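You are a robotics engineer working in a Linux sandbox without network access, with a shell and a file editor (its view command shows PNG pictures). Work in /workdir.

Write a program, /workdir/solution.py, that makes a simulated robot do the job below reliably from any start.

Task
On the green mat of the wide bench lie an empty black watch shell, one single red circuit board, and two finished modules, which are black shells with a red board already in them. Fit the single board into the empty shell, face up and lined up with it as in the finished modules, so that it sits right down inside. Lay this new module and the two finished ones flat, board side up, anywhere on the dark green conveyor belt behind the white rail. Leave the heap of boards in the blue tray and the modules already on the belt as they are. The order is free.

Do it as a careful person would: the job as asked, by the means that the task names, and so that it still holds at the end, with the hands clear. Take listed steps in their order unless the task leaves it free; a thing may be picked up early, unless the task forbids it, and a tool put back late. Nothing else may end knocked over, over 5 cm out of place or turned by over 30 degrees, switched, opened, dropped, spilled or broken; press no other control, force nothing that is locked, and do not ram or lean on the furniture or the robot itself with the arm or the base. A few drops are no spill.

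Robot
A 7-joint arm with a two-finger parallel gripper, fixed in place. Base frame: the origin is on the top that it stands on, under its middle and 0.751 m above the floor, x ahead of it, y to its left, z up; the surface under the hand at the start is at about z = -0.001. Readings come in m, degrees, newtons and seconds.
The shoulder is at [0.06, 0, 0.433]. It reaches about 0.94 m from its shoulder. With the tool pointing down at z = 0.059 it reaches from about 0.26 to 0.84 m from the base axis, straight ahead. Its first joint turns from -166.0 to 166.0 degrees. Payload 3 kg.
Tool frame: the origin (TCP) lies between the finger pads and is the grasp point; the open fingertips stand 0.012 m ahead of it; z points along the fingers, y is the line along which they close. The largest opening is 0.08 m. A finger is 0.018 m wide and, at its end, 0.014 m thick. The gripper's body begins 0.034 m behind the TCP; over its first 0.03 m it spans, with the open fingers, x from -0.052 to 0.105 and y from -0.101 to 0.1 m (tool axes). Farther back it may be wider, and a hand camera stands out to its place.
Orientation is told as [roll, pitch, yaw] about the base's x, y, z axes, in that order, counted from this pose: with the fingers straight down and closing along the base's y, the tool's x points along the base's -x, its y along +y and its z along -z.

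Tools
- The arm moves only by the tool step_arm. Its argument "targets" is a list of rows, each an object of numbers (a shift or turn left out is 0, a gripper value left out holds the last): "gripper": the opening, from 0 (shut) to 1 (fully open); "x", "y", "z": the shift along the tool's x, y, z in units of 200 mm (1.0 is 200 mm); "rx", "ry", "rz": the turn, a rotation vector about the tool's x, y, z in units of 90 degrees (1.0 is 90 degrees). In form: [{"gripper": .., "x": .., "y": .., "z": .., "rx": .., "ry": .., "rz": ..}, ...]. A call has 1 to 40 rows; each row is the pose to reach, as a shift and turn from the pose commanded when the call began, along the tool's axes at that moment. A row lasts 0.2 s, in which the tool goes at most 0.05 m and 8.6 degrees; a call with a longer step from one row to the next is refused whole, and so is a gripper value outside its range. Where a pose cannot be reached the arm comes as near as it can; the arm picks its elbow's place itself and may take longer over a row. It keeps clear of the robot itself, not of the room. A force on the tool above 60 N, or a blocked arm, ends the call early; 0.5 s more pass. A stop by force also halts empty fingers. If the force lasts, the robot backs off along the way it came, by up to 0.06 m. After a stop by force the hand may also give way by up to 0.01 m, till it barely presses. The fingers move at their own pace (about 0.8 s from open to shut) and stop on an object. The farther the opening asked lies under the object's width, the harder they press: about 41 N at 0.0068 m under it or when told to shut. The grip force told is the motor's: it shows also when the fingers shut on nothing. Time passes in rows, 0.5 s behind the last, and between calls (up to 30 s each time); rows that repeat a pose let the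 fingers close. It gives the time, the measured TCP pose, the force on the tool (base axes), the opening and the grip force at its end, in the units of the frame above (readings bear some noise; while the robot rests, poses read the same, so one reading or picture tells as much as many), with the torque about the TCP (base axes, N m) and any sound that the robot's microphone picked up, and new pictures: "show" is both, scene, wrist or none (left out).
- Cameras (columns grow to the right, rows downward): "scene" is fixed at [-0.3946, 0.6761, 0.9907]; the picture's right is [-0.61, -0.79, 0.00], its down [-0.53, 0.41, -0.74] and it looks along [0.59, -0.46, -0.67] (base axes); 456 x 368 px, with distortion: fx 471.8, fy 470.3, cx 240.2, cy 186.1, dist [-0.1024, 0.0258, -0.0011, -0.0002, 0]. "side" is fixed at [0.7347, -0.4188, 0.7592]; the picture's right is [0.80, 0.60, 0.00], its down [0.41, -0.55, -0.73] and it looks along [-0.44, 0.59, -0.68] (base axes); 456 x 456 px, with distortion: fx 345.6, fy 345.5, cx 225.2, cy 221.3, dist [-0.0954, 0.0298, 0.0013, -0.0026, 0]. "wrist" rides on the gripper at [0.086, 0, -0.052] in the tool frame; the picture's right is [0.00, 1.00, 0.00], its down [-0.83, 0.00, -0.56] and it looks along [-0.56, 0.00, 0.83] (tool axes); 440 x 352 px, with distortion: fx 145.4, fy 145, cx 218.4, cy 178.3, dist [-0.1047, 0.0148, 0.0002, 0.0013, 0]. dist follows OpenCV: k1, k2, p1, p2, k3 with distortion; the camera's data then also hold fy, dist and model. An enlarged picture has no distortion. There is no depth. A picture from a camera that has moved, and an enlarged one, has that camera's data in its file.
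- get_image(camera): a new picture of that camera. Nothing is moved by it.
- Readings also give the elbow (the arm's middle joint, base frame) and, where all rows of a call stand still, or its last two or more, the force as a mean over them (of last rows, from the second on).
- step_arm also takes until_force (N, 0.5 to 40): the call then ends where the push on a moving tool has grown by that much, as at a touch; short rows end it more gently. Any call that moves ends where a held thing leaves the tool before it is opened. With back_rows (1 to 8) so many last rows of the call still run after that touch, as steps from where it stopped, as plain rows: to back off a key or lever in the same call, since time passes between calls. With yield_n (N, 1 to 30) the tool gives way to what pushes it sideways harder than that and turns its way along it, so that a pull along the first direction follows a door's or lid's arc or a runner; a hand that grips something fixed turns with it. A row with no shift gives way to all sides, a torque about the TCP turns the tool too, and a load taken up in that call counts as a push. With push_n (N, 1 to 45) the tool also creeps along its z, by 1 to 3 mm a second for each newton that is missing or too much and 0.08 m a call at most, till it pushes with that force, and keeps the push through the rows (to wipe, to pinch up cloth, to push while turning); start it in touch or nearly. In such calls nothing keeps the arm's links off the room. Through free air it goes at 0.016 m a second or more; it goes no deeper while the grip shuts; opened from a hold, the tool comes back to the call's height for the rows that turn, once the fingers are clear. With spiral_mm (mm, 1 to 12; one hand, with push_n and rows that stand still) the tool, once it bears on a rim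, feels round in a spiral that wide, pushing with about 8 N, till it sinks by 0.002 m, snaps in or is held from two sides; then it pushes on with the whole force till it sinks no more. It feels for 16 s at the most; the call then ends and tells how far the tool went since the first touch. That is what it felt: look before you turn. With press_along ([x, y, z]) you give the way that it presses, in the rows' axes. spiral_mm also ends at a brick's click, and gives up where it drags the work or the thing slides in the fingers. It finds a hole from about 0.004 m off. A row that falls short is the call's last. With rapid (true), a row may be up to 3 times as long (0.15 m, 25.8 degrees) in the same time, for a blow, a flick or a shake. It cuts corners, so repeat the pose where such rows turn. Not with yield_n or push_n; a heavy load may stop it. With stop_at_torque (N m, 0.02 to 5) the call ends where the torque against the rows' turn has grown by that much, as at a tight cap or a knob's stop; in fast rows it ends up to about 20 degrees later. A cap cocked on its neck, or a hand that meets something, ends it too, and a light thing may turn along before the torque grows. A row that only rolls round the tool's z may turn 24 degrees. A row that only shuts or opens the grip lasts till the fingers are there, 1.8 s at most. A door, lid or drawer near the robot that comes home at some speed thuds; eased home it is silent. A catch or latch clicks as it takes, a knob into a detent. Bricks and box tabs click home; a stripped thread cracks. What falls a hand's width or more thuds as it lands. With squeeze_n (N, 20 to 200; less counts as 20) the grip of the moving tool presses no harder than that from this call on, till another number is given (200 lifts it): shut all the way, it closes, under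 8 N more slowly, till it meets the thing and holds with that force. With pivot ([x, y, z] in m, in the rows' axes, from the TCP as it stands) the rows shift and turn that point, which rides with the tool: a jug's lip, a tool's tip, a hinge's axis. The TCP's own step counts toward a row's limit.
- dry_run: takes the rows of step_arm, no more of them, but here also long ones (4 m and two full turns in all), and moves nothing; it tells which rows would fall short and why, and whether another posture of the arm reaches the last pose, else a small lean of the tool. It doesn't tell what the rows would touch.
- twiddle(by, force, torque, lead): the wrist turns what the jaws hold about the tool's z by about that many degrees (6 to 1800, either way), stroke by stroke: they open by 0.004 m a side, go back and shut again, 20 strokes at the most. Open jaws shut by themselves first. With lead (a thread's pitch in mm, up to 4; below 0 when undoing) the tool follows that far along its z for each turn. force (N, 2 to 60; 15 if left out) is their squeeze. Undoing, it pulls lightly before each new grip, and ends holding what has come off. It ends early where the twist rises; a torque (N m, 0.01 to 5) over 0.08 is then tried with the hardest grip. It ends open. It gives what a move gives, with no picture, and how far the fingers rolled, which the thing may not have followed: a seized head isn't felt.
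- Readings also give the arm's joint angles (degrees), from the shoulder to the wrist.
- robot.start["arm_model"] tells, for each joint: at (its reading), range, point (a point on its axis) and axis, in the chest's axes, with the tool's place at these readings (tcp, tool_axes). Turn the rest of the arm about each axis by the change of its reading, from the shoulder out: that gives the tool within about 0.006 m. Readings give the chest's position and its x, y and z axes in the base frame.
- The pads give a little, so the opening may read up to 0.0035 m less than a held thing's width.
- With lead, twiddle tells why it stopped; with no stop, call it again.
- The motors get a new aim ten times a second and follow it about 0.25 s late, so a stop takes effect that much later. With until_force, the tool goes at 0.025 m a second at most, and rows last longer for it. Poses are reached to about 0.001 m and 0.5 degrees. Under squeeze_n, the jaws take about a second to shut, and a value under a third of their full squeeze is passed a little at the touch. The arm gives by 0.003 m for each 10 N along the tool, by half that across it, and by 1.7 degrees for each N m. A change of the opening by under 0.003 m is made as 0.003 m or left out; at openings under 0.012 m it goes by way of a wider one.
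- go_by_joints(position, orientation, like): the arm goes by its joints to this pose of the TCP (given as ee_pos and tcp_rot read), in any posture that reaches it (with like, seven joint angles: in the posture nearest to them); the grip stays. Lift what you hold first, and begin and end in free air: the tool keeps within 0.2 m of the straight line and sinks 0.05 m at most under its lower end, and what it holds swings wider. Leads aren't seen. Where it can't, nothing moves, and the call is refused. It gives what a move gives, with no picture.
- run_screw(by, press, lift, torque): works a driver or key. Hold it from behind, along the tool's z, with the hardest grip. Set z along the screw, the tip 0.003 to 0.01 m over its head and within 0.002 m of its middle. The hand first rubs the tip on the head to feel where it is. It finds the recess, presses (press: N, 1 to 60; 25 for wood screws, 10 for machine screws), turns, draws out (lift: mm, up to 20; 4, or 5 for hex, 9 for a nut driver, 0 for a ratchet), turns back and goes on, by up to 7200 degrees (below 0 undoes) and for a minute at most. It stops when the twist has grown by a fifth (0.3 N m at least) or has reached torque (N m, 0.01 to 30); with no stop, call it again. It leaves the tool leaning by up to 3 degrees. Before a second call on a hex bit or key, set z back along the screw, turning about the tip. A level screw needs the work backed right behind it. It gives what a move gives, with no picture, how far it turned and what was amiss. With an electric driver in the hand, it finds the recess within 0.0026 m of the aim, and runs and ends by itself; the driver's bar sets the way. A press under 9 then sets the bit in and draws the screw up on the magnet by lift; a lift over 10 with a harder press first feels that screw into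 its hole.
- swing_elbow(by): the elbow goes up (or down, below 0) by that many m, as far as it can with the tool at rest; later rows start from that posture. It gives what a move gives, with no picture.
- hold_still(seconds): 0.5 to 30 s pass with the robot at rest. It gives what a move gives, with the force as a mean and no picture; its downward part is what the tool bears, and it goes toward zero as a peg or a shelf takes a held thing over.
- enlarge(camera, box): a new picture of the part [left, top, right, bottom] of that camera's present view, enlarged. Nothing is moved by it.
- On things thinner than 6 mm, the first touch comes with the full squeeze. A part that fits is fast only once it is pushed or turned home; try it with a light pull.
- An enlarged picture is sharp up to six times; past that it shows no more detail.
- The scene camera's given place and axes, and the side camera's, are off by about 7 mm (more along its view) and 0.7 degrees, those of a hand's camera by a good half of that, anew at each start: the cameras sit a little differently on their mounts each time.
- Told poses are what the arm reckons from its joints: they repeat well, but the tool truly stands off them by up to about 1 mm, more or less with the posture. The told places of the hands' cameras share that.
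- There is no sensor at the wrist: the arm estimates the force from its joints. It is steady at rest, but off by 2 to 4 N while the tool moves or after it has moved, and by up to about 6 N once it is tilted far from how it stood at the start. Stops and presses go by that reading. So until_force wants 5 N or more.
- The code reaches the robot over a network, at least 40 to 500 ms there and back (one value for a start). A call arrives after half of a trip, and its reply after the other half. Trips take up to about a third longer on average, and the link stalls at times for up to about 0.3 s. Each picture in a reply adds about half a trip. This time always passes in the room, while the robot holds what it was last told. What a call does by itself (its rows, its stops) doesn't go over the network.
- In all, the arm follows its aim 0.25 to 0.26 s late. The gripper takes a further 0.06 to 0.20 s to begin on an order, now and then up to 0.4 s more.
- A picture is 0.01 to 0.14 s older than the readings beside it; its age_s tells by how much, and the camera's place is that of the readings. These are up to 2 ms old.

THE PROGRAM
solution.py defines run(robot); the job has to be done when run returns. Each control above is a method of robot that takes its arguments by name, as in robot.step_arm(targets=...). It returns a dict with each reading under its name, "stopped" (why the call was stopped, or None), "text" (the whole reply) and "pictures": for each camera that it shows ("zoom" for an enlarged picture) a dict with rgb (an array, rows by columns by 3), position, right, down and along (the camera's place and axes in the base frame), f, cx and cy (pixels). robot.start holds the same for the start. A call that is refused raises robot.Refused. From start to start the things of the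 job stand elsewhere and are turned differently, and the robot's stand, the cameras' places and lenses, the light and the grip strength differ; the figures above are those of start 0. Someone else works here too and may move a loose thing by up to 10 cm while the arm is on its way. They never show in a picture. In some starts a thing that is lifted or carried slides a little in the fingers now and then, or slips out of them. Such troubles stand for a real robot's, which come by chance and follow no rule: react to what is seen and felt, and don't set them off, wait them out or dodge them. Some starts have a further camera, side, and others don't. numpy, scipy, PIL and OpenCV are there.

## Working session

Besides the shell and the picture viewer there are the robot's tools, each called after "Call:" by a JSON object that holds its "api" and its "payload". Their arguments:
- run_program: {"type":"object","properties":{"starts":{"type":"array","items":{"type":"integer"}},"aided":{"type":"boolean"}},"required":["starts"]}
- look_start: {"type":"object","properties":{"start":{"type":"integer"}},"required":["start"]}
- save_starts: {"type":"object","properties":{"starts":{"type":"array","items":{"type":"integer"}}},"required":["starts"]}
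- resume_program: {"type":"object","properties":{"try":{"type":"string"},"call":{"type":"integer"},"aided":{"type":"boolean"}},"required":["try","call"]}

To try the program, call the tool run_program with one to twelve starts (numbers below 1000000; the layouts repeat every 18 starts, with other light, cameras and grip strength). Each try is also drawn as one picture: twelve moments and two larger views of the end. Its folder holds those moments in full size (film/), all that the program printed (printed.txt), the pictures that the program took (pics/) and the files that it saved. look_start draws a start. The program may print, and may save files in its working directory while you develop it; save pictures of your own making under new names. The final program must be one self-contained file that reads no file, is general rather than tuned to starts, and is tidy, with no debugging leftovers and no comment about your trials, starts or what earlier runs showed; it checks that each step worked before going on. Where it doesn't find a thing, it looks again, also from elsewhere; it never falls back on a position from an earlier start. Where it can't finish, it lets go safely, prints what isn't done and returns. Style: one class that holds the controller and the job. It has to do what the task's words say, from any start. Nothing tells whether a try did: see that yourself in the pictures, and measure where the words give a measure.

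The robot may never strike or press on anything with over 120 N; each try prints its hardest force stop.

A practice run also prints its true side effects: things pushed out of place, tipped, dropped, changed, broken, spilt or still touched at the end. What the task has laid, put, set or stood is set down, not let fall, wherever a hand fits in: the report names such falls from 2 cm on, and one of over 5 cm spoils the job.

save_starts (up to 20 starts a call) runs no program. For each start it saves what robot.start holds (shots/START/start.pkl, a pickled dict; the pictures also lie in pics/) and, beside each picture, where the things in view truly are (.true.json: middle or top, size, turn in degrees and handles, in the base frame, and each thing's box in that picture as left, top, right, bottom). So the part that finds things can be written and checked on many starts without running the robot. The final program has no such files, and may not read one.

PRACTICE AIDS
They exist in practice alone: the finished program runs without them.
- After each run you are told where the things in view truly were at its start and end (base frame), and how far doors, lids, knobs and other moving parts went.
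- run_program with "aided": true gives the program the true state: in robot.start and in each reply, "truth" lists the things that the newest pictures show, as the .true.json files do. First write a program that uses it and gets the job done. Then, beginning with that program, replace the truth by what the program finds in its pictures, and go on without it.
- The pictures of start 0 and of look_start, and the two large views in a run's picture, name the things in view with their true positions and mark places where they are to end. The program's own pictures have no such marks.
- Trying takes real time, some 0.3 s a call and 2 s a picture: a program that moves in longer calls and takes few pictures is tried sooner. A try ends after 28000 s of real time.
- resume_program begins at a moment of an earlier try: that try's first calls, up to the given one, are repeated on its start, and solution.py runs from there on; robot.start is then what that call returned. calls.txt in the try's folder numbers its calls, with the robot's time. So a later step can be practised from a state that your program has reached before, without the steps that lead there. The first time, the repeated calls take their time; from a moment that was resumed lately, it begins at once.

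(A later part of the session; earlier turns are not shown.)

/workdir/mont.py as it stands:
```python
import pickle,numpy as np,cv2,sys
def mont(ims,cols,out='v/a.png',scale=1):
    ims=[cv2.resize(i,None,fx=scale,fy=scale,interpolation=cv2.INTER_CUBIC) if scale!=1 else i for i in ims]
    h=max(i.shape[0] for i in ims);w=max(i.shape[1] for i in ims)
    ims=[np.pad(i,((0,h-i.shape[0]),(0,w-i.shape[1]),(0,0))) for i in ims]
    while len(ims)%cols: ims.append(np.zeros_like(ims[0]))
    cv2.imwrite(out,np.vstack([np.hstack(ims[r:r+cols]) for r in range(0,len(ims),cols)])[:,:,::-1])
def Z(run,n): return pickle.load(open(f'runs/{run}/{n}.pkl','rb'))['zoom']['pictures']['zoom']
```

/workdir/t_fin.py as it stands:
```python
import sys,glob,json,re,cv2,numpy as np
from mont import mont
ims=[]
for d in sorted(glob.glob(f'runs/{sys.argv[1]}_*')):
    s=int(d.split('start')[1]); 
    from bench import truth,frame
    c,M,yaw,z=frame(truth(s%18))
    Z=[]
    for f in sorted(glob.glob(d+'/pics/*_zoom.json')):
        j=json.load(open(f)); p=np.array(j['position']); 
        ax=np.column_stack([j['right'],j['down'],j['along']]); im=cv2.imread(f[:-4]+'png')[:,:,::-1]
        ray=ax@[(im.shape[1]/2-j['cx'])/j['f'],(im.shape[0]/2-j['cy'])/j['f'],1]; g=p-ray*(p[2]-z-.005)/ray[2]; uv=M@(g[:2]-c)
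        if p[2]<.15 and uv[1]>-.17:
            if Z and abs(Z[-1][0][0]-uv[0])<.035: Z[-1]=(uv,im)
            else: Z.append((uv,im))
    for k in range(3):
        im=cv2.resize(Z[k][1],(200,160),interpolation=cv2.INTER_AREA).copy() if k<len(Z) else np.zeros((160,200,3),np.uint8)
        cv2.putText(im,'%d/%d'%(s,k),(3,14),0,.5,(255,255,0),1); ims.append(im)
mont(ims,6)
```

View /workdir/v/a.png

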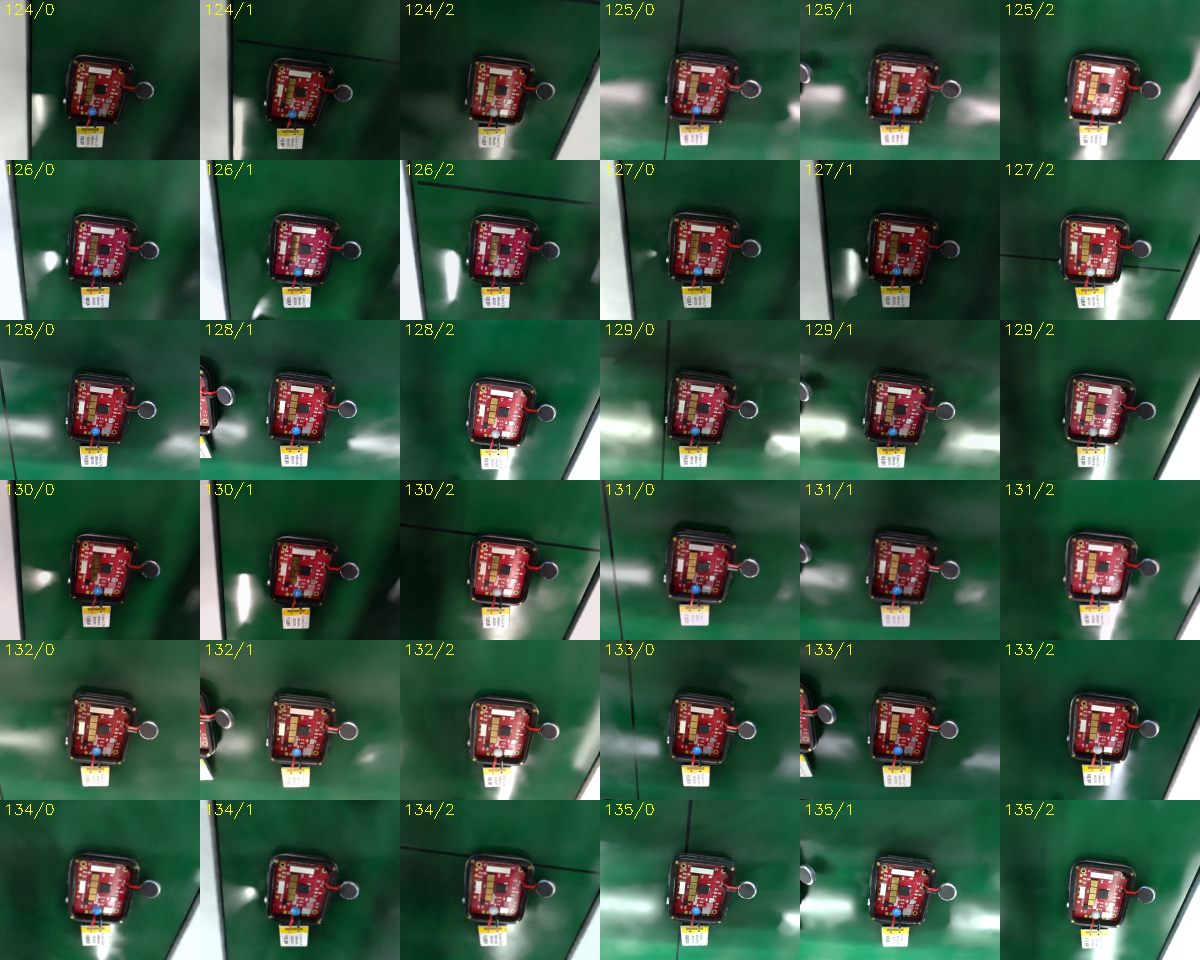

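View /workdir/runs/045_start132/film.png

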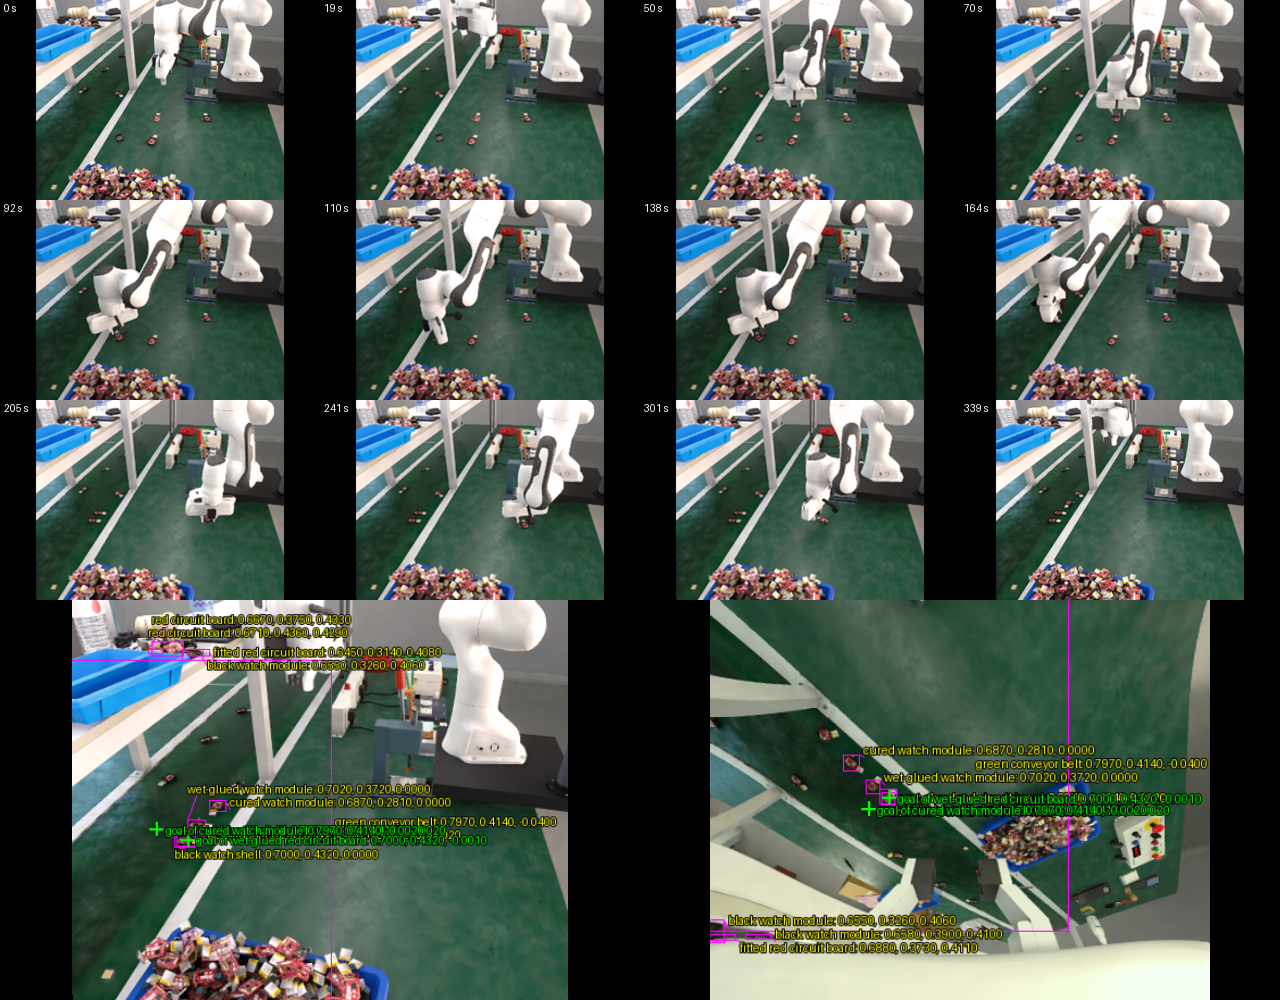

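Call:
{"api": "run_program", "payload": {"starts": [136,137,138,139,140,141,142,143,144,145,146,147]}}

```text
start 136: the program ran to its end; ended at 278 s after 206 calls; force stops 0; side effects: none; picture: runs/046_start136/film.png
truly, at the start (base frame, m): wet-glued red circuit board middle [0.414, 0.325, 0.001], turned -91.0 degrees; work shell top [0.533, 0.427, 0.001], turned -105.0 degrees; black watch shell middle [0.533, 0.427, 0.002], turned -105.0 degrees; green conveyor belt middle [0.802, 0.382, -0.042], turned -91.0 degrees; wet-glued watch module middle [0.394, 0.491, 0.002], turned -105.0 degrees; cured watch module middle [0.176, 0.301, 0.002], turned -79.0 degrees; fitted red circuit board middle [0.645, 0.288, 0.405], turned -103.0 degrees; black watch module middle [0.656, 0.3, 0.403], turned -103.0 degrees; fitted red circuit board middle [0.668, 0.35, 0.408], turned -98.0 degrees; fitted red circuit board middle [0.688, 0.29, 0.41], turned -133.0 degrees; black watch module middle [0.662, 0.363, 0.407], turned -98.0 degrees; black watch module middle [0.684, 0.264, 0.422], turned -73.0 degrees; fitted red circuit board middle [0.68, 0.249, 0.423], turned -73.0 degrees; black watch module middle [0.692, 0.305, 0.409], turned -133.0 degrees; black watch module middle [0.698, 0.239, 0.404], turned -12.0 degrees; black watch module middle [0.693, 0.311, 0.418], turned 83.0 degrees
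truly, at the end (base frame, m): wet-glued red circuit board middle [0.687, 0.377, 0.0], turned 178.0 degrees; work shell top [0.7, 0.384, -0.003], turned 179.0 degrees; black watch shell middle [0.7, 0.384, -0.002], turned 179.0 degrees; green conveyor belt middle [0.802, 0.382, -0.042], turned -91.0 degrees; wet-glued watch module middle [0.699, 0.324, -0.002], turned 179.0 degrees; cured watch module middle [0.699, 0.265, -0.002], turned 179.0 degrees; black watch module middle [0.662, 0.363, 0.407], turned -98.0 degrees; fitted red circuit board middle [0.668, 0.35, 0.408], turned -98.0 degrees; fitted red circuit board middle [0.645, 0.288, 0.405], turned -103.0 degrees; black watch module middle [0.656, 0.3, 0.403], turned -103.0 degrees; black watch module middle [0.672, 0.4, 0.404], turned -10.0 degrees; red circuit board middle [0.677, 0.409, 0.426], turned 112.0 degrees; red circuit board middle [0.67, 0.348, 0.43], turned 59.0 degrees; fitted red circuit board middle [0.684, 0.404, 0.414], turned -10.0 degrees; black watch module middle [0.696, 0.36, 0.41], turned -96.0 degrees; fitted red circuit board middle [0.691, 0.345, 0.409], turned -96.0 degrees
truly, parts that move: press lever turns from 0 (shut) to 88 (open) degrees: -0 at the start, -0 to -0 on the way, -0 at the end; ram of the press slides from 0 (shut) to 41 (open) mm: 0 at the start, 0 to 0 on the way, 0 at the end; slide table of the press slides from 0 (shut) to 75 (open) mm: 0 at the start, 0 to 0 on the way, 0 at the end

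start 137: the program ran to its end; ended at 261 s after 193 calls; force stops 0; side effects: none; picture: runs/046_start137/film.png
truly, at the start (base frame, m): wet-glued red circuit board middle [0.53, -0.055, 0.0], turned -131.0 degrees; work shell top [0.74, 0.014, -0.001], turned 95.0 degrees; black watch shell middle [0.74, 0.014, 0.0], turned 95.0 degrees; green conveyor belt middle [0.862, -0.264, -0.044], turned -131.0 degrees; wet-glued watch module middle [0.622, 0.085, 0.0], turned -145.0 degrees; cured watch module middle [0.334, 0.081, 0.0], turned -119.0 degrees; bonded red circuit board middle [0.334, 0.066, 0.002], turned -119.0 degrees; wet-glued red circuit board middle [0.616, 0.071, 0.002], turned -145.0 degrees; ram of the press middle [0.223, -0.088, 0.151], slid to 0.0 (shut 0.0, open 0.041); press lever middle [0.227, -0.139, 0.257], turned to -0.0 degrees (shut 0.0, open 88.0); heaped red circuit board middle [0.68, 0.322, 0.063], turned -149.0 degrees; heaped red circuit board middle [0.736, 0.269, 0.08], turned -74.0 degrees; heaped red circuit board middle [0.672, 0.336, 0.047], turned -140.0 degrees; heaped red circuit board middle [0.698, 0.339, 0.073], turned -80.0 degrees; heaped red circuit board middle [0.691, 0.333, 0.073], turned -72.0 degrees; heaped red circuit board middle [0.744, 0.282, 0.084], turned 31.0 degrees
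truly, at the end (base frame, m): wet-glued red circuit board middle [0.792, -0.162, -0.002], turned 137.0 degrees; work shell top [0.807, -0.166, -0.005], turned 137.0 degrees; black watch shell middle [0.807, -0.166, -0.004], turned 137.0 degrees; green conveyor belt middle [0.862, -0.264, -0.044], turned -131.0 degrees; wet-glued watch module middle [0.766, -0.21, -0.004], turned 138.0 degrees; cured watch module middle [0.692, -0.266, -0.004], turned 47.0 degrees; black watch module middle [0.743, -0.187, 0.406], turned -139.0 degrees; fitted red circuit board middle [0.74, -0.201, 0.406], turned -139.0 degrees; black watch module middle [0.775, -0.165, 0.402], turned -50.0 degrees; red circuit board middle [0.784, -0.161, 0.425], turned 72.0 degrees; fitted red circuit board middle [0.682, -0.233, 0.404], turned -144.0 degrees; black watch module middle [0.697, -0.231, 0.402], turned -144.0 degrees; fitted red circuit board middle [0.787, -0.17, 0.413], turned -50.0 degrees; red circuit board middle [0.74, -0.203, 0.429], turned 18.0 degrees; black watch module middle [0.767, -0.211, 0.409], turned -136.0 degrees; black watch module middle [0.774, -0.207, 0.422], turned -89.0 degrees
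truly, parts that move: ram of the press slides from 0 (shut) to 41 (open) mm: 0 at the start, 0 to 0 on the way, 0 at the end; press lever turns from 0 (shut) to 88 (open) degrees: -0 at the start, -0 to -0 on the way, -0 at the end; slide table of the press slides from 0 (shut) to 75 (open) mm: 0 at the start, 0 to 0 on the way, 0 at the end

start 138: the program ran to its end; ended at 343 s after 242 calls; force stops 0; side effects: none; picture: runs/046_start138/film.png
truly, at the start (base frame, m): wet-glued red circuit board middle [0.452, -0.391, 0.0], turned -83.0 degrees; work shell top [0.54, -0.242, 0.0], turned 63.0 degrees; black watch shell middle [0.54, -0.242, 0.0], turned 63.0 degrees; green conveyor belt middle [0.829, -0.285, -0.043], turned -83.0 degrees; wet-glued watch module middle [0.41, -0.229, 0.0], turned -97.0 degrees; cured watch module middle [0.219, -0.445, 0.0], turned -71.0 degrees; heaped red circuit board middle [0.529, 0.0, 0.065], turned -44.0 degrees; heaped red circuit board middle [0.49, 0.025, 0.076], turned -121.0 degrees; heaped red circuit board middle [0.528, 0.052, 0.074], turned -152.0 degrees; heaped red circuit board middle [0.507, 0.016, 0.067], turned -140.0 degrees; heaped red circuit board middle [0.538, 0.042, 0.07], turned 176.0 degrees; heaped red circuit board middle [0.534, 0.05, 0.076], turned 8.0 degrees; heaped red circuit board middle [0.516, 0.006, 0.049], turned -77.0 degrees; heaped red circuit board middle [0.446, 0.022, 0.087], turned 48.0 degrees; heaped red circuit board middle [0.473, 0.02, 0.071], turned 26.0 degrees; heaped red circuit board middle [0.543, 0.059, 0.077], turned 66.0 degrees
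truly, at the end (base frame, m): wet-glued red circuit board middle [0.698, -0.386, -0.001], turned 96.0 degrees; work shell top [0.707, -0.399, -0.004], turned 96.0 degrees; black watch shell middle [0.707, -0.399, -0.004], turned 96.0 degrees; green conveyor belt middle [0.829, -0.285, -0.043], turned -83.0 degrees; wet-glued watch module middle [0.688, -0.289, -0.004], turned -83.0 degrees; cured watch module middle [0.676, -0.19, -0.004], turned -83.0 degrees; black watch module middle [0.693, -0.321, 0.406], turned -91.0 degrees; fitted red circuit board middle [0.701, -0.333, 0.406], turned -91.0 degrees; fitted red circuit board middle [0.686, -0.398, 0.404], turned -96.0 degrees; black watch module middle [0.698, -0.284, 0.402], turned -2.0 degrees; black watch module middle [0.695, -0.385, 0.402], turned -96.0 degrees; red circuit board middle [0.701, -0.274, 0.425], turned 120.0 degrees; red circuit board middle [0.702, -0.335, 0.429], turned 66.0 degrees; fitted red circuit board middle [0.709, -0.277, 0.413], turned -2.0 degrees; black watch module middle [0.726, -0.32, 0.409], turned -88.0 degrees; fitted red circuit board middle [0.723, -0.335, 0.408], turned -88.0 degrees
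truly, parts that move: slide table of the press slides from 0 (shut) to 75 (open) mm: 0 at the start, 0 to 0 on the way, 0 at the end; ram of the press slides from 0 (shut) to 41 (open) mm: 0 at the start, 0 to 0 on the way, 0 at the end; press lever turns from 0 (shut) to 88 (open) degrees: -0 at the start, -0 to -0 on the way, -0 at the end
Trouble: a part slipped out of the fingers.
Trouble: a part slipped out of the fingers.

start 139: the program ran to its end; ended at 394 s after 258 calls; force stops 0; side effects: none; picture: runs/046_start139/film.png
truly, at the start (base frame, m): wet-glued red circuit board middle [0.506, -0.039, -0.002], turned -132.0 degrees; work shell top [0.673, 0.001, -0.002], turned 137.0 degrees; black watch shell middle [0.673, 0.001, -0.001], turned 137.0 degrees; green conveyor belt middle [0.837, -0.25, -0.045], turned -132.0 degrees; wet-glued watch module middle [0.6, 0.1, -0.001], turned -146.0 degrees; cured watch module middle [0.311, 0.099, -0.001], turned -120.0 degrees; fitted red circuit board middle [0.657, -0.218, 0.402], turned -144.0 degrees; black watch module middle [0.673, -0.216, 0.401], turned -144.0 degrees; press lever middle [0.203, -0.12, 0.256], turned to -0.0 degrees (shut 0.0, open 88.0); black watch module middle [0.719, -0.172, 0.404], turned -139.0 degrees; fitted red circuit board middle [0.715, -0.186, 0.405], turned -139.0 degrees; ram of the press middle [0.199, -0.069, 0.15], slid to 0.0 (shut 0.0, open 0.041); wet-glued red circuit board middle [0.593, 0.087, 0.001], turned -146.0 degrees; fitted red circuit board middle [0.691, -0.245, 0.407], turned -174.0 degrees; red circuit board middle [0.715, -0.188, 0.428], turned 18.0 degrees; red circuit board middle [0.76, -0.147, 0.423],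 turned 71.0 degrees
truly, at the end (base frame, m): wet-glued red circuit board middle [0.673, -0.258, -0.003], turned 138.0 degrees; work shell top [0.688, -0.261, -0.006], turned 138.0 degrees; black watch shell middle [0.688, -0.261, -0.005], turned 138.0 degrees; green conveyor belt middle [0.837, -0.25, -0.045], turned -132.0 degrees; wet-glued watch module middle [0.802, -0.135, -0.005], turned 138.0 degrees; cured watch module middle [0.722, -0.198, -0.005], turned 48.0 degrees; black watch module middle [0.719, -0.172, 0.404], turned -139.0 degrees; fitted red circuit board middle [0.715, -0.186, 0.405], turned -139.0 degrees; black watch module middle [0.75, -0.151, 0.401], turned -51.0 degrees; fitted red circuit board middle [0.657, -0.218, 0.402], turned -144.0 degrees; red circuit board middle [0.76, -0.147, 0.423], turned 71.0 degrees; black watch module middle [0.673, -0.216, 0.401], turned -144.0 degrees; red circuit board middle [0.715, -0.188, 0.428], turned 18.0 degrees; black watch module middle [0.742, -0.196, 0.408], turned -136.0 degrees; fitted red circuit board middle [0.729, -0.204, 0.406], turned -136.0 degrees; black watch module middle [0.749, -0.192, 0.421], turned -89.0 degrees
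truly, parts that move: press lever turns from 0 (shut) to 88 (open) degrees: -0 at the start, -0 to -0 on the way, -0 at the end; ram of the press slides from 0 (shut) to 41 (open) mm: 0 at the start, 0 to 0 on the way, 0 at the end; slide table of the press slides from 0 (shut) to 75 (open) mm: 0 at the start, 0 to 0 on the way, 0 at the end
Trouble: a part slipped out of the fingers.
Trouble: a part slipped out of the fingers.

start 140: the program ran to its end; ended at 490 s after 349 calls; force stops 0; side effects: none; picture: runs/046_start140/film.png
truly, at the start (base frame, m): wet-glued red circuit board middle [0.538, -0.052, 0.001], turned -135.0 degrees; work shell top [0.736, -0.011, 0.001], turned 102.0 degrees; black watch shell middle [0.736, -0.011, 0.001], turned 102.0 degrees; green conveyor belt middle [0.856, -0.283, -0.042], turned -135.0 degrees; wet-glued watch module middle [0.64, 0.081, 0.001], turned -149.0 degrees; cured watch module middle [0.351, 0.097, 0.001], turned -123.0 degrees; press lever middle [0.23, -0.116, 0.258], turned to -0.0 degrees (shut 0.0, open 88.0); fitted red circuit board middle [0.678, -0.24, 0.405], turned -148.0 degrees; black watch module middle [0.693, -0.239, 0.403], turned -148.0 degrees; fitted red circuit board middle [0.675, -0.292, 0.423], turned -117.0 degrees; black watch module middle [0.689, -0.284, 0.421], turned -117.0 degrees; black watch module middle [0.681, -0.312, 0.403], turned -57.0 degrees; black phone middle [0.618, -0.374, 0.403], turned -139.0 degrees; fitted red circuit board middle [0.71, -0.269, 0.41], turned -177.0 degrees; fitted red circuit board middle [0.738, -0.212, 0.407], turned -142.0 degrees; ram of the press middle [0.229, -0.064, 0.153], slid to 0.0 (shut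 0.0, open 0.041)
truly, at the end (base frame, m): wet-glued red circuit board middle [0.819, -0.15, -0.001], turned 134.0 degrees; work shell top [0.833, -0.154, -0.003], turned 135.0 degrees; black watch shell middle [0.833, -0.154, -0.003], turned 135.0 degrees; green conveyor belt middle [0.856, -0.283, -0.042], turned -135.0 degrees; wet-glued watch module middle [0.772, -0.177, -0.003], turned -135.0 degrees; cured watch module middle [0.701, -0.262, -0.003], turned 44.0 degrees; black watch module middle [0.742, -0.198, 0.407], turned -142.0 degrees; fitted red circuit board middle [0.738, -0.212, 0.407], turned -142.0 degrees; black watch module middle [0.775, -0.179, 0.403], turned -54.0 degrees; fitted red circuit board middle [0.678, -0.24, 0.405], turned -148.0 degrees; red circuit board middle [0.785, -0.175, 0.426], turned 68.0 degrees; black watch module middle [0.693, -0.239, 0.403], turned -148.0 degrees; red circuit board middle [0.737, -0.214, 0.43], turned 15.0 degrees; fitted red circuit board middle [0.787, -0.184, 0.414], turned -54.0 degrees; black watch module middle [0.764, -0.223, 0.41], turned -140.0 degrees; fitted red circuit board middle [0.75, -0.231, 0.409], turned -140.0 degrees
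truly, parts that move: press lever turns from 0 (shut) to 88 (open) degrees: -0 at the start, -0 to -0 on the way, -0 at the end; ram of the press slides from 0 (shut) to 41 (open) mm: 0 at the start, 0 to 0 on the way, 0 at the end; slide table of the press slides from 0 (shut) to 75 (open) mm: 0 at the start, 0 to 0 on the way, 0 at the end
Trouble: a part slipped out of the fingers.
Trouble: a part slipped out of the fingers.
Trouble: a part slipped out of the fingers.
Trouble: a part slipped out of the fingers.
Trouble: a part slipped out of the fingers.

start 141: the program ran to its end; ended at 286 s after 203 calls; force stops 0; side effects: none; picture: runs/046_start141/film.png
truly, at the start (base frame, m): wet-glued red circuit board middle [0.414, 0.311, -0.001], turned -91.0 degrees; work shell top [0.526, 0.434, -0.001], turned -156.0 degrees; black watch shell middle [0.526, 0.434, -0.001], turned -156.0 degrees; green conveyor belt middle [0.802, 0.367, -0.044], turned -91.0 degrees; wet-glued watch module middle [0.394, 0.478, -0.001], turned -105.0 degrees; cured watch module middle [0.176, 0.288, -0.001], turned -79.0 degrees; wet-glued red circuit board middle [0.397, 0.463, 0.002], turned -105.0 degrees; heaped red circuit board middle [0.36, 0.692, 0.08], turned -34.0 degrees; heaped red circuit board middle [0.284, 0.696, 0.062], turned -109.0 degrees; bonded red circuit board middle [0.186, 0.277, 0.002], turned -79.0 degrees; heaped red circuit board middle [0.358, 0.706, 0.084], turned 71.0 degrees; heaped red circuit board middle [0.287, 0.72, 0.073], turned -39.0 degrees; heaped red circuit board middle [0.268, 0.701, 0.047], turned -100.0 degrees; heaped red circuit board middle [0.286, 0.712, 0.073], turned -31.0 degrees;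 heaped red circuit board middle [0.322, 0.72, 0.074], turned 176.0 degrees; heaped red circuit board middle [0.347, 0.713, 0.064], turned -177.0 degrees
truly, at the end (base frame, m): wet-glued red circuit board middle [0.674, 0.367, -0.002], turned 179.0 degrees; work shell top [0.687, 0.374, -0.005], turned 179.0 degrees; black watch shell middle [0.687, 0.374, -0.005], turned 179.0 degrees; green conveyor belt middle [0.802, 0.367, -0.044], turned -91.0 degrees; wet-glued watch module middle [0.688, 0.453, -0.005], turned 179.0 degrees; cured watch module middle [0.686, 0.303, -0.005], turned 179.0 degrees; black watch module middle [0.661, 0.349, 0.405], turned -98.0 degrees; fitted red circuit board middle [0.668, 0.336, 0.405], turned -98.0 degrees; fitted red circuit board middle [0.644, 0.274, 0.403], turned -103.0 degrees; black watch module middle [0.655, 0.286, 0.401], turned -103.0 degrees; red circuit board middle [0.676, 0.395, 0.424], turned 112.0 degrees; red circuit board middle [0.669, 0.335, 0.428], turned 59.0 degrees; black watch module middle [0.698, 0.354, 0.421], turned -49.0 degrees; fitted red circuit board middle [0.687, 0.276, 0.408], turned -133.0 degrees; black watch module middle [0.692, 0.297, 0.416], turned 83.0 degrees; black watch module middle [0.691, 0.291, 0.407], turned -133.0 degrees
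truly, parts that move: press lever turns from 0 (shut) to 88 (open) degrees: -0 at the start, -0 to -0 on the way, -0 at the end; ram of the press slides from 0 (shut) to 41 (open) mm: 0 at the start, 0 to 0 on the way, 0 at the end; slide table of the press slides from 0 (shut) to 75 (open) mm: 0 at the start, 0 to 0 on the way, 0 at the end

start 142: the program ran to its end; ended at 239 s after 172 calls; force stops 0; side effects: none; picture: runs/046_start142/film.png
truly, at the start (base frame, m): wet-glued red circuit board middle [0.449, 0.174, -0.004], turned -40.0 degrees; work shell top [0.437, 0.327, -0.005], turned -38.0 degrees; black watch shell middle [0.437, 0.327, -0.004], turned -38.0 degrees; green conveyor belt middle [0.651, 0.51, -0.048], turned -40.0 degrees; wet-glued watch module middle [0.307, 0.264, -0.004], turned -54.0 degrees; cured watch module middle [0.316, -0.024, -0.004], turned -28.0 degrees; press lever middle [0.539, -0.127, 0.253], turned to -0.0 degrees (shut 0.0, open 88.0); ram of the press middle [0.487, -0.132, 0.147], slid to 0.0 (shut 0.0, open 0.041); slide table of the press middle [0.479, -0.142, 0.014], slid to 0.0 (shut 0.0, open 0.075); bonded red circuit board middle [0.331, -0.024, -0.002], turned -28.0 degrees; fitted red circuit board middle [0.624, 0.33, 0.4], turned -53.0 degrees; black watch module middle [0.622, 0.345, 0.398], turned -53.0 degrees; probe clamp of the tester middle [0.723, -0.294, 0.127], turned to 105.0 degrees (shut 0.0, open 105.0); fitted red circuit board middle [0.676, 0.332, 0.418], turned -22.0 degrees; black phone middle [0.763, 0.282, 0.398], turned 136.0 degrees; black watch module middle [0.667, 0.344, 0.416], turned -22.0 degrees
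truly, at the end (base frame, m): wet-glued red circuit board middle [0.603, 0.381, -0.006], turned -40.0 degrees; work shell top [0.588, 0.384, -0.009], turned -40.0 degrees; black watch shell middle [0.588, 0.384, -0.008], turned -40.0 degrees; green conveyor belt middle [0.651, 0.51, -0.048], turned -40.0 degrees; wet-glued watch module middle [0.657, 0.325, -0.008], turned -41.0 degrees; cured watch module middle [0.511, 0.449, -0.008], turned -41.0 degrees; black watch module middle [0.576, 0.39, 0.402], turned -48.0 degrees; fitted red circuit board middle [0.591, 0.387, 0.402], turned -48.0 degrees; fitted red circuit board middle [0.624, 0.33, 0.4], turned -53.0 degrees; black watch module middle [0.622, 0.345, 0.398], turned -53.0 degrees; red circuit board middle [0.55, 0.431, 0.421], turned 163.0 degrees; red circuit board middle [0.593, 0.387, 0.425], turned 109.0 degrees; fitted red circuit board middle [0.609, 0.401, 0.403], turned -45.0 degrees; fitted red circuit board middle [0.65, 0.364, 0.405], turned -82.0 degrees; fitted red circuit board middle [0.624, 0.385, 0.418], turned 133.0 degrees; black watch module middle [0.596, 0.421, 0.418], turned 2.0 degrees
truly, parts that move: press lever turns from 0 (shut) to 88 (open) degrees: -0 at the start, -0 to -0 on the way, -0 at the end; ram of the press slides from 0 (shut) to 41 (open) mm: 0 at the start, 0 to 0 on the way, 0 at the end; slide table of the press slides from 0 (shut) to 75 (open) mm: 0 at the start, 0 to 0 on the way, 0 at the end; probe clamp of the tester turns from 0 (shut) to 105 (open) degrees: 105 at the start, 105 to 105 on the way, 105 at the end

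start 143: the program ran to its end; ended at 282 s after 209 calls; force stops 0; side effects: none; picture: runs/046_start143/film.png
truly, at the start (base frame, m): wet-glued red circuit board middle [0.454, 0.262, 0.001], turned -93.0 degrees; work shell top [0.574, 0.418, 0.001], turned 1.0 degrees; black watch shell middle [0.574, 0.418, 0.002], turned 1.0 degrees; green conveyor belt middle [0.844, 0.302, -0.042], turned -93.0 degrees; wet-glued watch module middle [0.441, 0.429, 0.002], turned -107.0 degrees; cured watch module middle [0.216, 0.249, 0.002], turned -81.0 degrees; heaped red circuit board middle [0.316, 0.681, 0.069], turned -79.0 degrees; heaped red circuit board middle [0.326, 0.657, 0.049], turned -102.0 degrees; heaped red circuit board middle [0.341, 0.652, 0.064], turned -111.0 degrees; heaped red circuit board middle [0.345, 0.676, 0.075], turned -42.0 degrees; heaped red circuit board middle [0.322, 0.675, 0.047], turned -157.0 degrees; heaped red circuit board middle [0.343, 0.667, 0.075], turned -34.0 degrees; heaped red circuit board middle [0.337, 0.689, 0.06], turned 54.0 degrees; heaped red circuit board middle [0.317, 0.735, 0.054], turned 172.0 degrees; heaped red circuit board middle [0.351, 0.676, 0.051], turned 21.0 degrees; heaped red circuit board middle [0.325, 0.736, 0.052], turned -172.0 degrees
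truly, at the end (base frame, m): wet-glued red circuit board middle [0.727, 0.342, 0.0], turned 176.0 degrees; work shell top [0.741, 0.349, -0.003], turned 175.0 degrees; black watch shell middle [0.741, 0.349, -0.002], turned 175.0 degrees; green conveyor belt middle [0.844, 0.302, -0.042], turned -93.0 degrees; wet-glued watch module middle [0.735, 0.278, -0.002], turned 175.0 degrees; cured watch module middle [0.712, 0.179, -0.002], turned 85.0 degrees; black watch module middle [0.704, 0.289, 0.407], turned -101.0 degrees; fitted red circuit board middle [0.709, 0.276, 0.408], turned -101.0 degrees; black watch module middle [0.715, 0.325, 0.404], turned -12.0 degrees; fitted red circuit board middle [0.683, 0.215, 0.405], turned -106.0 degrees; red circuit board middle [0.72, 0.334, 0.426], turned 110.0 degrees; black watch module middle [0.695, 0.226, 0.403], turned -106.0 degrees; red circuit board middle [0.711, 0.274, 0.43], turned 56.0 degrees; fitted red circuit board middle [0.727, 0.329, 0.414], turned -12.0 degrees; black watch module middle [0.737, 0.285, 0.41], turned -98.0 degrees; fitted red circuit board middle [0.731, 0.27, 0.409], turned -98.0 degrees
truly, parts that move: press lever turns from 0 (shut) to 88 (open) degrees: -0 at the start, -0 to -0 on the way, -0 at the end; slide table of the press slides from 0 (shut) to 75 (open) mm: 0 at the start, 0 to 0 on the way, 0 at the end; ram of the press slides from 0 (shut) to 41 (open) mm: 0 at the start, 0 to 0 on the way, 0 at the end

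start 144: the program ran to its end; ended at 261 s after 179 calls; force stops 0; side effects: none; picture: runs/046_start144/film.png
truly, at the start (base frame, m): wet-glued red circuit board middle [0.467, 0.102, 0.003], turned -50.0 degrees; work shell top [0.442, 0.3, 0.003], turned 87.0 degrees; black watch shell middle [0.442, 0.3, 0.004], turned 87.0 degrees; green conveyor belt middle [0.723, 0.4, -0.04], turned -50.0 degrees; wet-glued watch module middle [0.343, 0.215, 0.004], turned -64.0 degrees; cured watch module middle [0.303, -0.071, 0.004], turned -38.0 degrees; heaped red circuit board middle [0.234, 0.444, 0.091], turned 82.0 degrees; heaped red circuit board middle [0.193, 0.453, 0.081], turned 174.0 degrees; heaped red circuit board middle [0.239, 0.543, 0.078], turned -71.0 degrees; heaped red circuit board middle [0.269, 0.47, 0.079], turned -87.0 degrees; heaped red circuit board middle [0.205, 0.561, 0.077], turned 61.0 degrees; heaped red circuit board middle [0.22, 0.495, 0.069], turned 60.0 degrees; heaped red circuit board middle [0.257, 0.457, 0.075], turned 59.0 degrees; heaped red circuit board middle [0.128, 0.503, 0.066], turned -46.0 degrees; heaped red circuit board middle [0.241, 0.534, 0.07], turned 54.0 degrees; heaped red circuit board middle [0.172, 0.436, 0.079], turned -28.0 degrees
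truly, at the end (base frame, m): wet-glued red circuit board middle [0.664, 0.276, 0.002], turned -50.0 degrees; work shell top [0.65, 0.281, -0.001], turned -50.0 degrees; black watch shell middle [0.65, 0.281, 0.0], turned -50.0 degrees; green conveyor belt middle [0.723, 0.4, -0.04], turned -50.0 degrees; wet-glued watch module middle [0.707, 0.212, 0.0], turned -51.0 degrees; cured watch module middle [0.586, 0.358, 0.0], turned -50.0 degrees; black watch module middle [0.629, 0.294, 0.409], turned -57.0 degrees; black watch module middle [0.613, 0.328, 0.406], turned 31.0 degrees; red circuit board middle [0.61, 0.338, 0.428], turned 153.0 degrees; fitted red circuit board middle [0.642, 0.288, 0.41], turned -57.0 degrees; fitted red circuit board middle [0.619, 0.34, 0.416], turned 31.0 degrees; fitted red circuit board middle [0.666, 0.226, 0.407], turned -62.0 degrees; black watch module middle [0.666, 0.242, 0.406], turned -62.0 degrees; red circuit board middle [0.644, 0.288, 0.433], turned 100.0 degrees; light blue tray middle [0.536, 0.438, 0.423], turned -62.0 degrees; black watch module middle [0.656, 0.314, 0.413], turned -55.0 degrees
truly, parts that move: slide table of the press slides from 0 (shut) to 75 (open) mm: 0 at the start, 0 to 0 on the way, 0 at the end; ram of the press slides from 0 (shut) to 41 (open) mm: 0 at the start, 0 to 0 on the way, 0 at the end; press lever turns from 0 (shut) to 88 (open) degrees: -0 at the start, -0 to -0 on the way, -0 at the end

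start 145: the program ran to its end; ended at 246 s after 177 calls; force stops 0; side effects: none; picture: runs/046_start145/film.png
truly, at the start (base frame, m): wet-glued red circuit board middle [0.453, 0.161, -0.004], turned -47.0 degrees; work shell top [0.452, 0.304, -0.004], turned 94.0 degrees; black watch shell middle [0.452, 0.304, -0.004], turned 94.0 degrees; green conveyor belt middle [0.693, 0.471, -0.047], turned -47.0 degrees; wet-glued watch module middle [0.323, 0.267, -0.004], turned -61.0 degrees; cured watch module middle [0.297, -0.02, -0.004], turned -35.0 degrees; heaped red circuit board middle [0.15, 0.398, 0.077], turned 10.0 degrees; heaped red circuit board middle [0.209, 0.469, 0.062], turned -104.0 degrees; heaped red circuit board middle [0.176, 0.442, 0.066], turned 56.0 degrees; heaped red circuit board middle [0.138, 0.407, 0.081], turned 115.0 degrees; heaped red circuit board middle [0.202, 0.49, 0.083], turned 85.0 degrees; heaped red circuit board middle [0.181, 0.455, 0.059], turned 52.0 degrees; heaped red circuit board middle [0.178, 0.445, 0.054], turned 111.0 degrees; heaped red circuit board middle [0.236, 0.518, 0.072], turned -84.0 degrees; heaped red circuit board middle [0.207, 0.493, 0.059], turned 37.0 degrees; heaped red circuit board middle [0.282, 0.522, 0.061], turned -7.0 degrees
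truly, at the end (base frame, m): wet-glued red circuit board middle [0.669, 0.309, -0.005], turned -47.0 degrees; work shell top [0.654, 0.313, -0.008], turned -45.0 degrees; black watch shell middle [0.654, 0.313, -0.008], turned -45.0 degrees; green conveyor belt middle [0.693, 0.471, -0.047], turned -47.0 degrees; wet-glued watch module middle [0.585, 0.385, -0.008], turned -47.0 degrees; cured watch module middle [0.545, 0.443, -0.008], turned 133.0 degrees; black watch module middle [0.604, 0.361, 0.402], turned -54.0 degrees; fitted red circuit board middle [0.618, 0.356, 0.402], turned -54.0 degrees; fitted red circuit board middle [0.644, 0.295, 0.4], turned -59.0 degrees; black watch module middle [0.586, 0.394, 0.398], turned 34.0 degrees; black watch module middle [0.644, 0.311, 0.398], turned -59.0 degrees; red circuit board middle [0.583, 0.404, 0.421], turned 156.0 degrees; red circuit board middle [0.62, 0.356, 0.425], turned 103.0 degrees; fitted red circuit board middle [0.592, 0.406, 0.409], turned 34.0 degrees; black watch module middle [0.627, 0.39, 0.418], turned -5.0 degrees; fitted red circuit board middle [0.651, 0.35, 0.418], turned 127.0 degrees
truly, parts that move: slide table of the press slides from 0 (shut) to 75 (open) mm: 0 at the start, 0 to 0 on the way, 0 at the end; ram of the press slides from 0 (shut) to 41 (open) mm: 0 at the start, 0 to 0 on the way, 0 at the end; press lever turns from 0 (shut) to 88 (open) degrees: -0 at the start, -0 to -0 on the way, -0 at the end

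start 146: the program ran to its end; ended at 339 s after 206 calls; force stops 0; side effects: none; picture: runs/046_start146/film.png
truly, at the start (base frame, m): wet-glued red circuit board middle [0.524, -0.045, 0.002], turned -136.0 degrees; work shell top [0.728, 0.005, 0.002], turned -110.0 degrees; black watch shell middle [0.728, 0.005, 0.002], turned -110.0 degrees; green conveyor belt middle [0.838, -0.279, -0.041], turned -136.0 degrees; wet-glued watch module middle [0.627, 0.087, 0.002], turned -150.0 degrees; cured watch module middle [0.339, 0.106, 0.002], turned -124.0 degrees; wet-glued red circuit board middle [0.619, 0.074, 0.004], turned -150.0 degrees; black watch module middle [0.726, -0.193, 0.408], turned -143.0 degrees; fitted red circuit board middle [0.661, -0.235, 0.406], turned -148.0 degrees; black watch module middle [0.677, -0.234, 0.404], turned -148.0 degrees; red circuit board middle [0.769, -0.171, 0.427], turned 67.0 degrees; bonded red circuit board middle [0.338, 0.091, 0.004], turned -124.0 degrees; red circuit board middle [0.721, -0.209, 0.431], turned 14.0 degrees; black watch module middle [0.671, -0.278, 0.422], turned -118.0 degrees; ram of the press middle [0.215, -0.053, 0.154], slid to 0.0 (shut 0.0, open 0.041); heaped red circuit board middle [0.755, 0.262, 0.082], turned -79.0 degrees
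truly, at the end (base frame, m): wet-glued red circuit board middle [0.765, -0.19, 0.0], turned 133.0 degrees; work shell top [0.779, -0.195, -0.002], turned 133.0 degrees; black watch shell middle [0.779, -0.195, -0.002], turned 133.0 degrees; green conveyor belt middle [0.838, -0.279, -0.041], turned -136.0 degrees; wet-glued watch module middle [0.736, -0.235, -0.002], turned 133.0 degrees; cured watch module middle [0.652, -0.292, -0.002], turned 43.0 degrees; black watch module middle [0.726, -0.193, 0.408], turned -143.0 degrees; red circuit board middle [0.769, -0.171, 0.427], turned 67.0 degrees; fitted red circuit board middle [0.661, -0.235, 0.406], turned -148.0 degrees; black watch module middle [0.677, -0.234, 0.404], turned -148.0 degrees; red circuit board middle [0.721, -0.209, 0.431], turned 14.0 degrees; fitted red circuit board middle [0.692, -0.264, 0.411], turned -178.0 degrees; black watch module middle [0.711, -0.252, 0.419], turned 38.0 degrees; black watch module middle [0.705, -0.256, 0.409], turned -178.0 degrees; light blue tray middle [0.863, -0.091, 0.421], turned -148.0 degrees; red circuit board middle [0.758, -0.236, 0.444], turned 44.0 degrees
truly, parts that move: ram of the press slides from 0 (shut) to 41 (open) mm: 0 at the start, 0 to 0 on the way, 0 at the end; press lever turns from 0 (shut) to 88 (open) degrees: -0 at the start, -0 to -0 on the way, -0 at the end; slide table of the press slides from 0 (shut) to 75 (open) mm: 0 at the start, 0 to 0 on the way, 0 at the end

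start 147: the program ran to its end; ended at 315 s after 201 calls; force stops 0; side effects: none; picture: runs/046_start147/film.png
truly, at the start (base frame, m): wet-glued red circuit board middle [0.509, -0.117, -0.005], turned -140.0 degrees; work shell top [0.706, -0.101, -0.005], turned 54.0 degrees; black watch shell middle [0.706, -0.101, -0.004], turned 54.0 degrees; green conveyor belt middle [0.806, -0.373, -0.048], turned -140.0 degrees; wet-glued watch module middle [0.622, 0.008, -0.004], turned -154.0 degrees; cured watch module middle [0.336, 0.048, -0.004], turned -128.0 degrees; fitted red circuit board middle [0.633, -0.315, 0.399], turned -152.0 degrees; black watch module middle [0.649, -0.316, 0.398], turned -152.0 degrees; black watch module middle [0.701, -0.279, 0.401], turned -147.0 degrees; fitted red circuit board middle [0.695, -0.292, 0.402], turned -147.0 degrees; press lever middle [0.197, -0.154, 0.253], turned to -0.0 degrees (shut 0.0, open 88.0); black watch module middle [0.735, -0.262, 0.398], turned -59.0 degrees; fitted red circuit board middle [0.662, -0.347, 0.404], turned 178.0 degrees; wet-glued red circuit board middle [0.613, -0.005, -0.002], turned -154.0 degrees; black watch module middle [0.676, -0.339, 0.403], turned 178.0 degrees; red circuit board middle [0.694, -0.294, 0.425], turned 10.0 degrees
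truly, at the end (base frame, m): wet-glued red circuit board middle [0.771, -0.239, -0.006], turned 129.0 degrees; work shell top [0.785, -0.245, -0.009], turned 130.0 degrees; black watch shell middle [0.785, -0.245, -0.008], turned 130.0 degrees; green conveyor belt middle [0.806, -0.373, -0.048], turned -140.0 degrees; wet-glued watch module middle [0.731, -0.29, -0.008], turned 129.0 degrees; cured watch module middle [0.641, -0.34, -0.008], turned 39.0 degrees; black watch module middle [0.701, -0.279, 0.401], turned -147.0 degrees; fitted red circuit board middle [0.695, -0.292, 0.402], turned -147.0 degrees; black watch module middle [0.735, -0.262, 0.398], turned -59.0 degrees; fitted red circuit board middle [0.633, -0.315, 0.399], turned -152.0 degrees; red circuit board middle [0.745, -0.26, 0.42], turned 63.0 degrees; black watch module middle [0.649, -0.316, 0.398], turned -152.0 degrees; red circuit board middle [0.694, -0.294, 0.425], turned 10.0 degrees; fitted red circuit board middle [0.746, -0.268, 0.408], turned -59.0 degrees; black watch module middle [0.72, -0.306, 0.405], turned -145.0 degrees; black watch module middle [0.728, -0.303, 0.418], turned -98.0 degrees
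truly, parts that move: press lever turns from 0 (shut) to 88 (open) degrees: -0 at the start, -0 to -0 on the way, -0 at the end; ram of the press slides from 0 (shut) to 41 (open) mm: 0 at the start, 0 to 0 on the way, 0 at the end; slide table of the press slides from 0 (shut) to 75 (open) mm: 0 at the start, 0 to 0 on the way, 0 at the end
```

```bash
cd /workdir && cmp solution.py final_045.py && echo same && wc -l solution.py && python t_fin.py 046; grep -nE "open\(|truth|pickle|imwrite|\.save\(|np\.load|json" solution.py; grep -n "^class \|^def \|^import\|^from" solution.py; grep -n "print(" solution.py
```

```text
same
1230 solution.py
6:from types import SimpleNamespace
8:import cv2
9:import numpy as np
10:from scipy import ndimage
11:from scipy.optimize import least_squares
12:from scipy.spatial.transform import Rotation
21:def contour(corners, channel, sign, levels, spacing, use):
41:def box(x, y, half_x, half_y, radius=0.0):
51:def shape(*contours):
56:def join(first, second):
60:def flat(z):
64:def raised(z):
96:def wrap(angle):
100:def turn(yaw, pitch=0.0, roll=0.0):
104:def angles(matrix):
108:def compose(frame, pose):
114:def relative(frame, pose):
120:def level(xy, z, yaw):
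124:def at_height(pose, z):
128:def apart(a, b):
133:def remount(picture, error):
140:def project(view, points):
152:def sample(view, image, points):
158:def white_balance(rgb):
164:def channels(rgb):
174:def facing(view, model, pose, scale):
184:def search(view, model, centre, radius, scale, yaws=range(0, 360, 4)):
213:def shows_red(view, pose):
220:def uncovered(view, points, hidden):
226:def find_pins(view, pose, scale, reach, hidden):
246:def find_edges(view, model, pose, scale, reach, hidden):
274:def misfit(view, edges, pose, scale, swell):
286:def soften(residuals, width):
291:def fit(view, model, guess, scale, slack, hidden=None):
321:def level_grid(yaw, xs, ys, z):
326:def find_rail(views, z, yaws, distances):
348:def disc(radius):
352:def bulk(mask, radius, area):
359:def distance_from(mask):
363:def look_up(chart, points):
369:def covered_ground(view, grid, depth):
383:def arm_frames(model, joints):
394:def solve_joints(model, joints, place, axes, roll):
406:def forearm_balls(model, joints):
434:class WatchJob:
1229:def run(robot):
1209:            print(f'Trouble: {trouble}.')
1223:            print('Not done: the loose board was not seen to sit right down in the shell.')
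1225:            print(f'Not done: {self.laid} of {MODULES} modules are laid on the belt, and '
```

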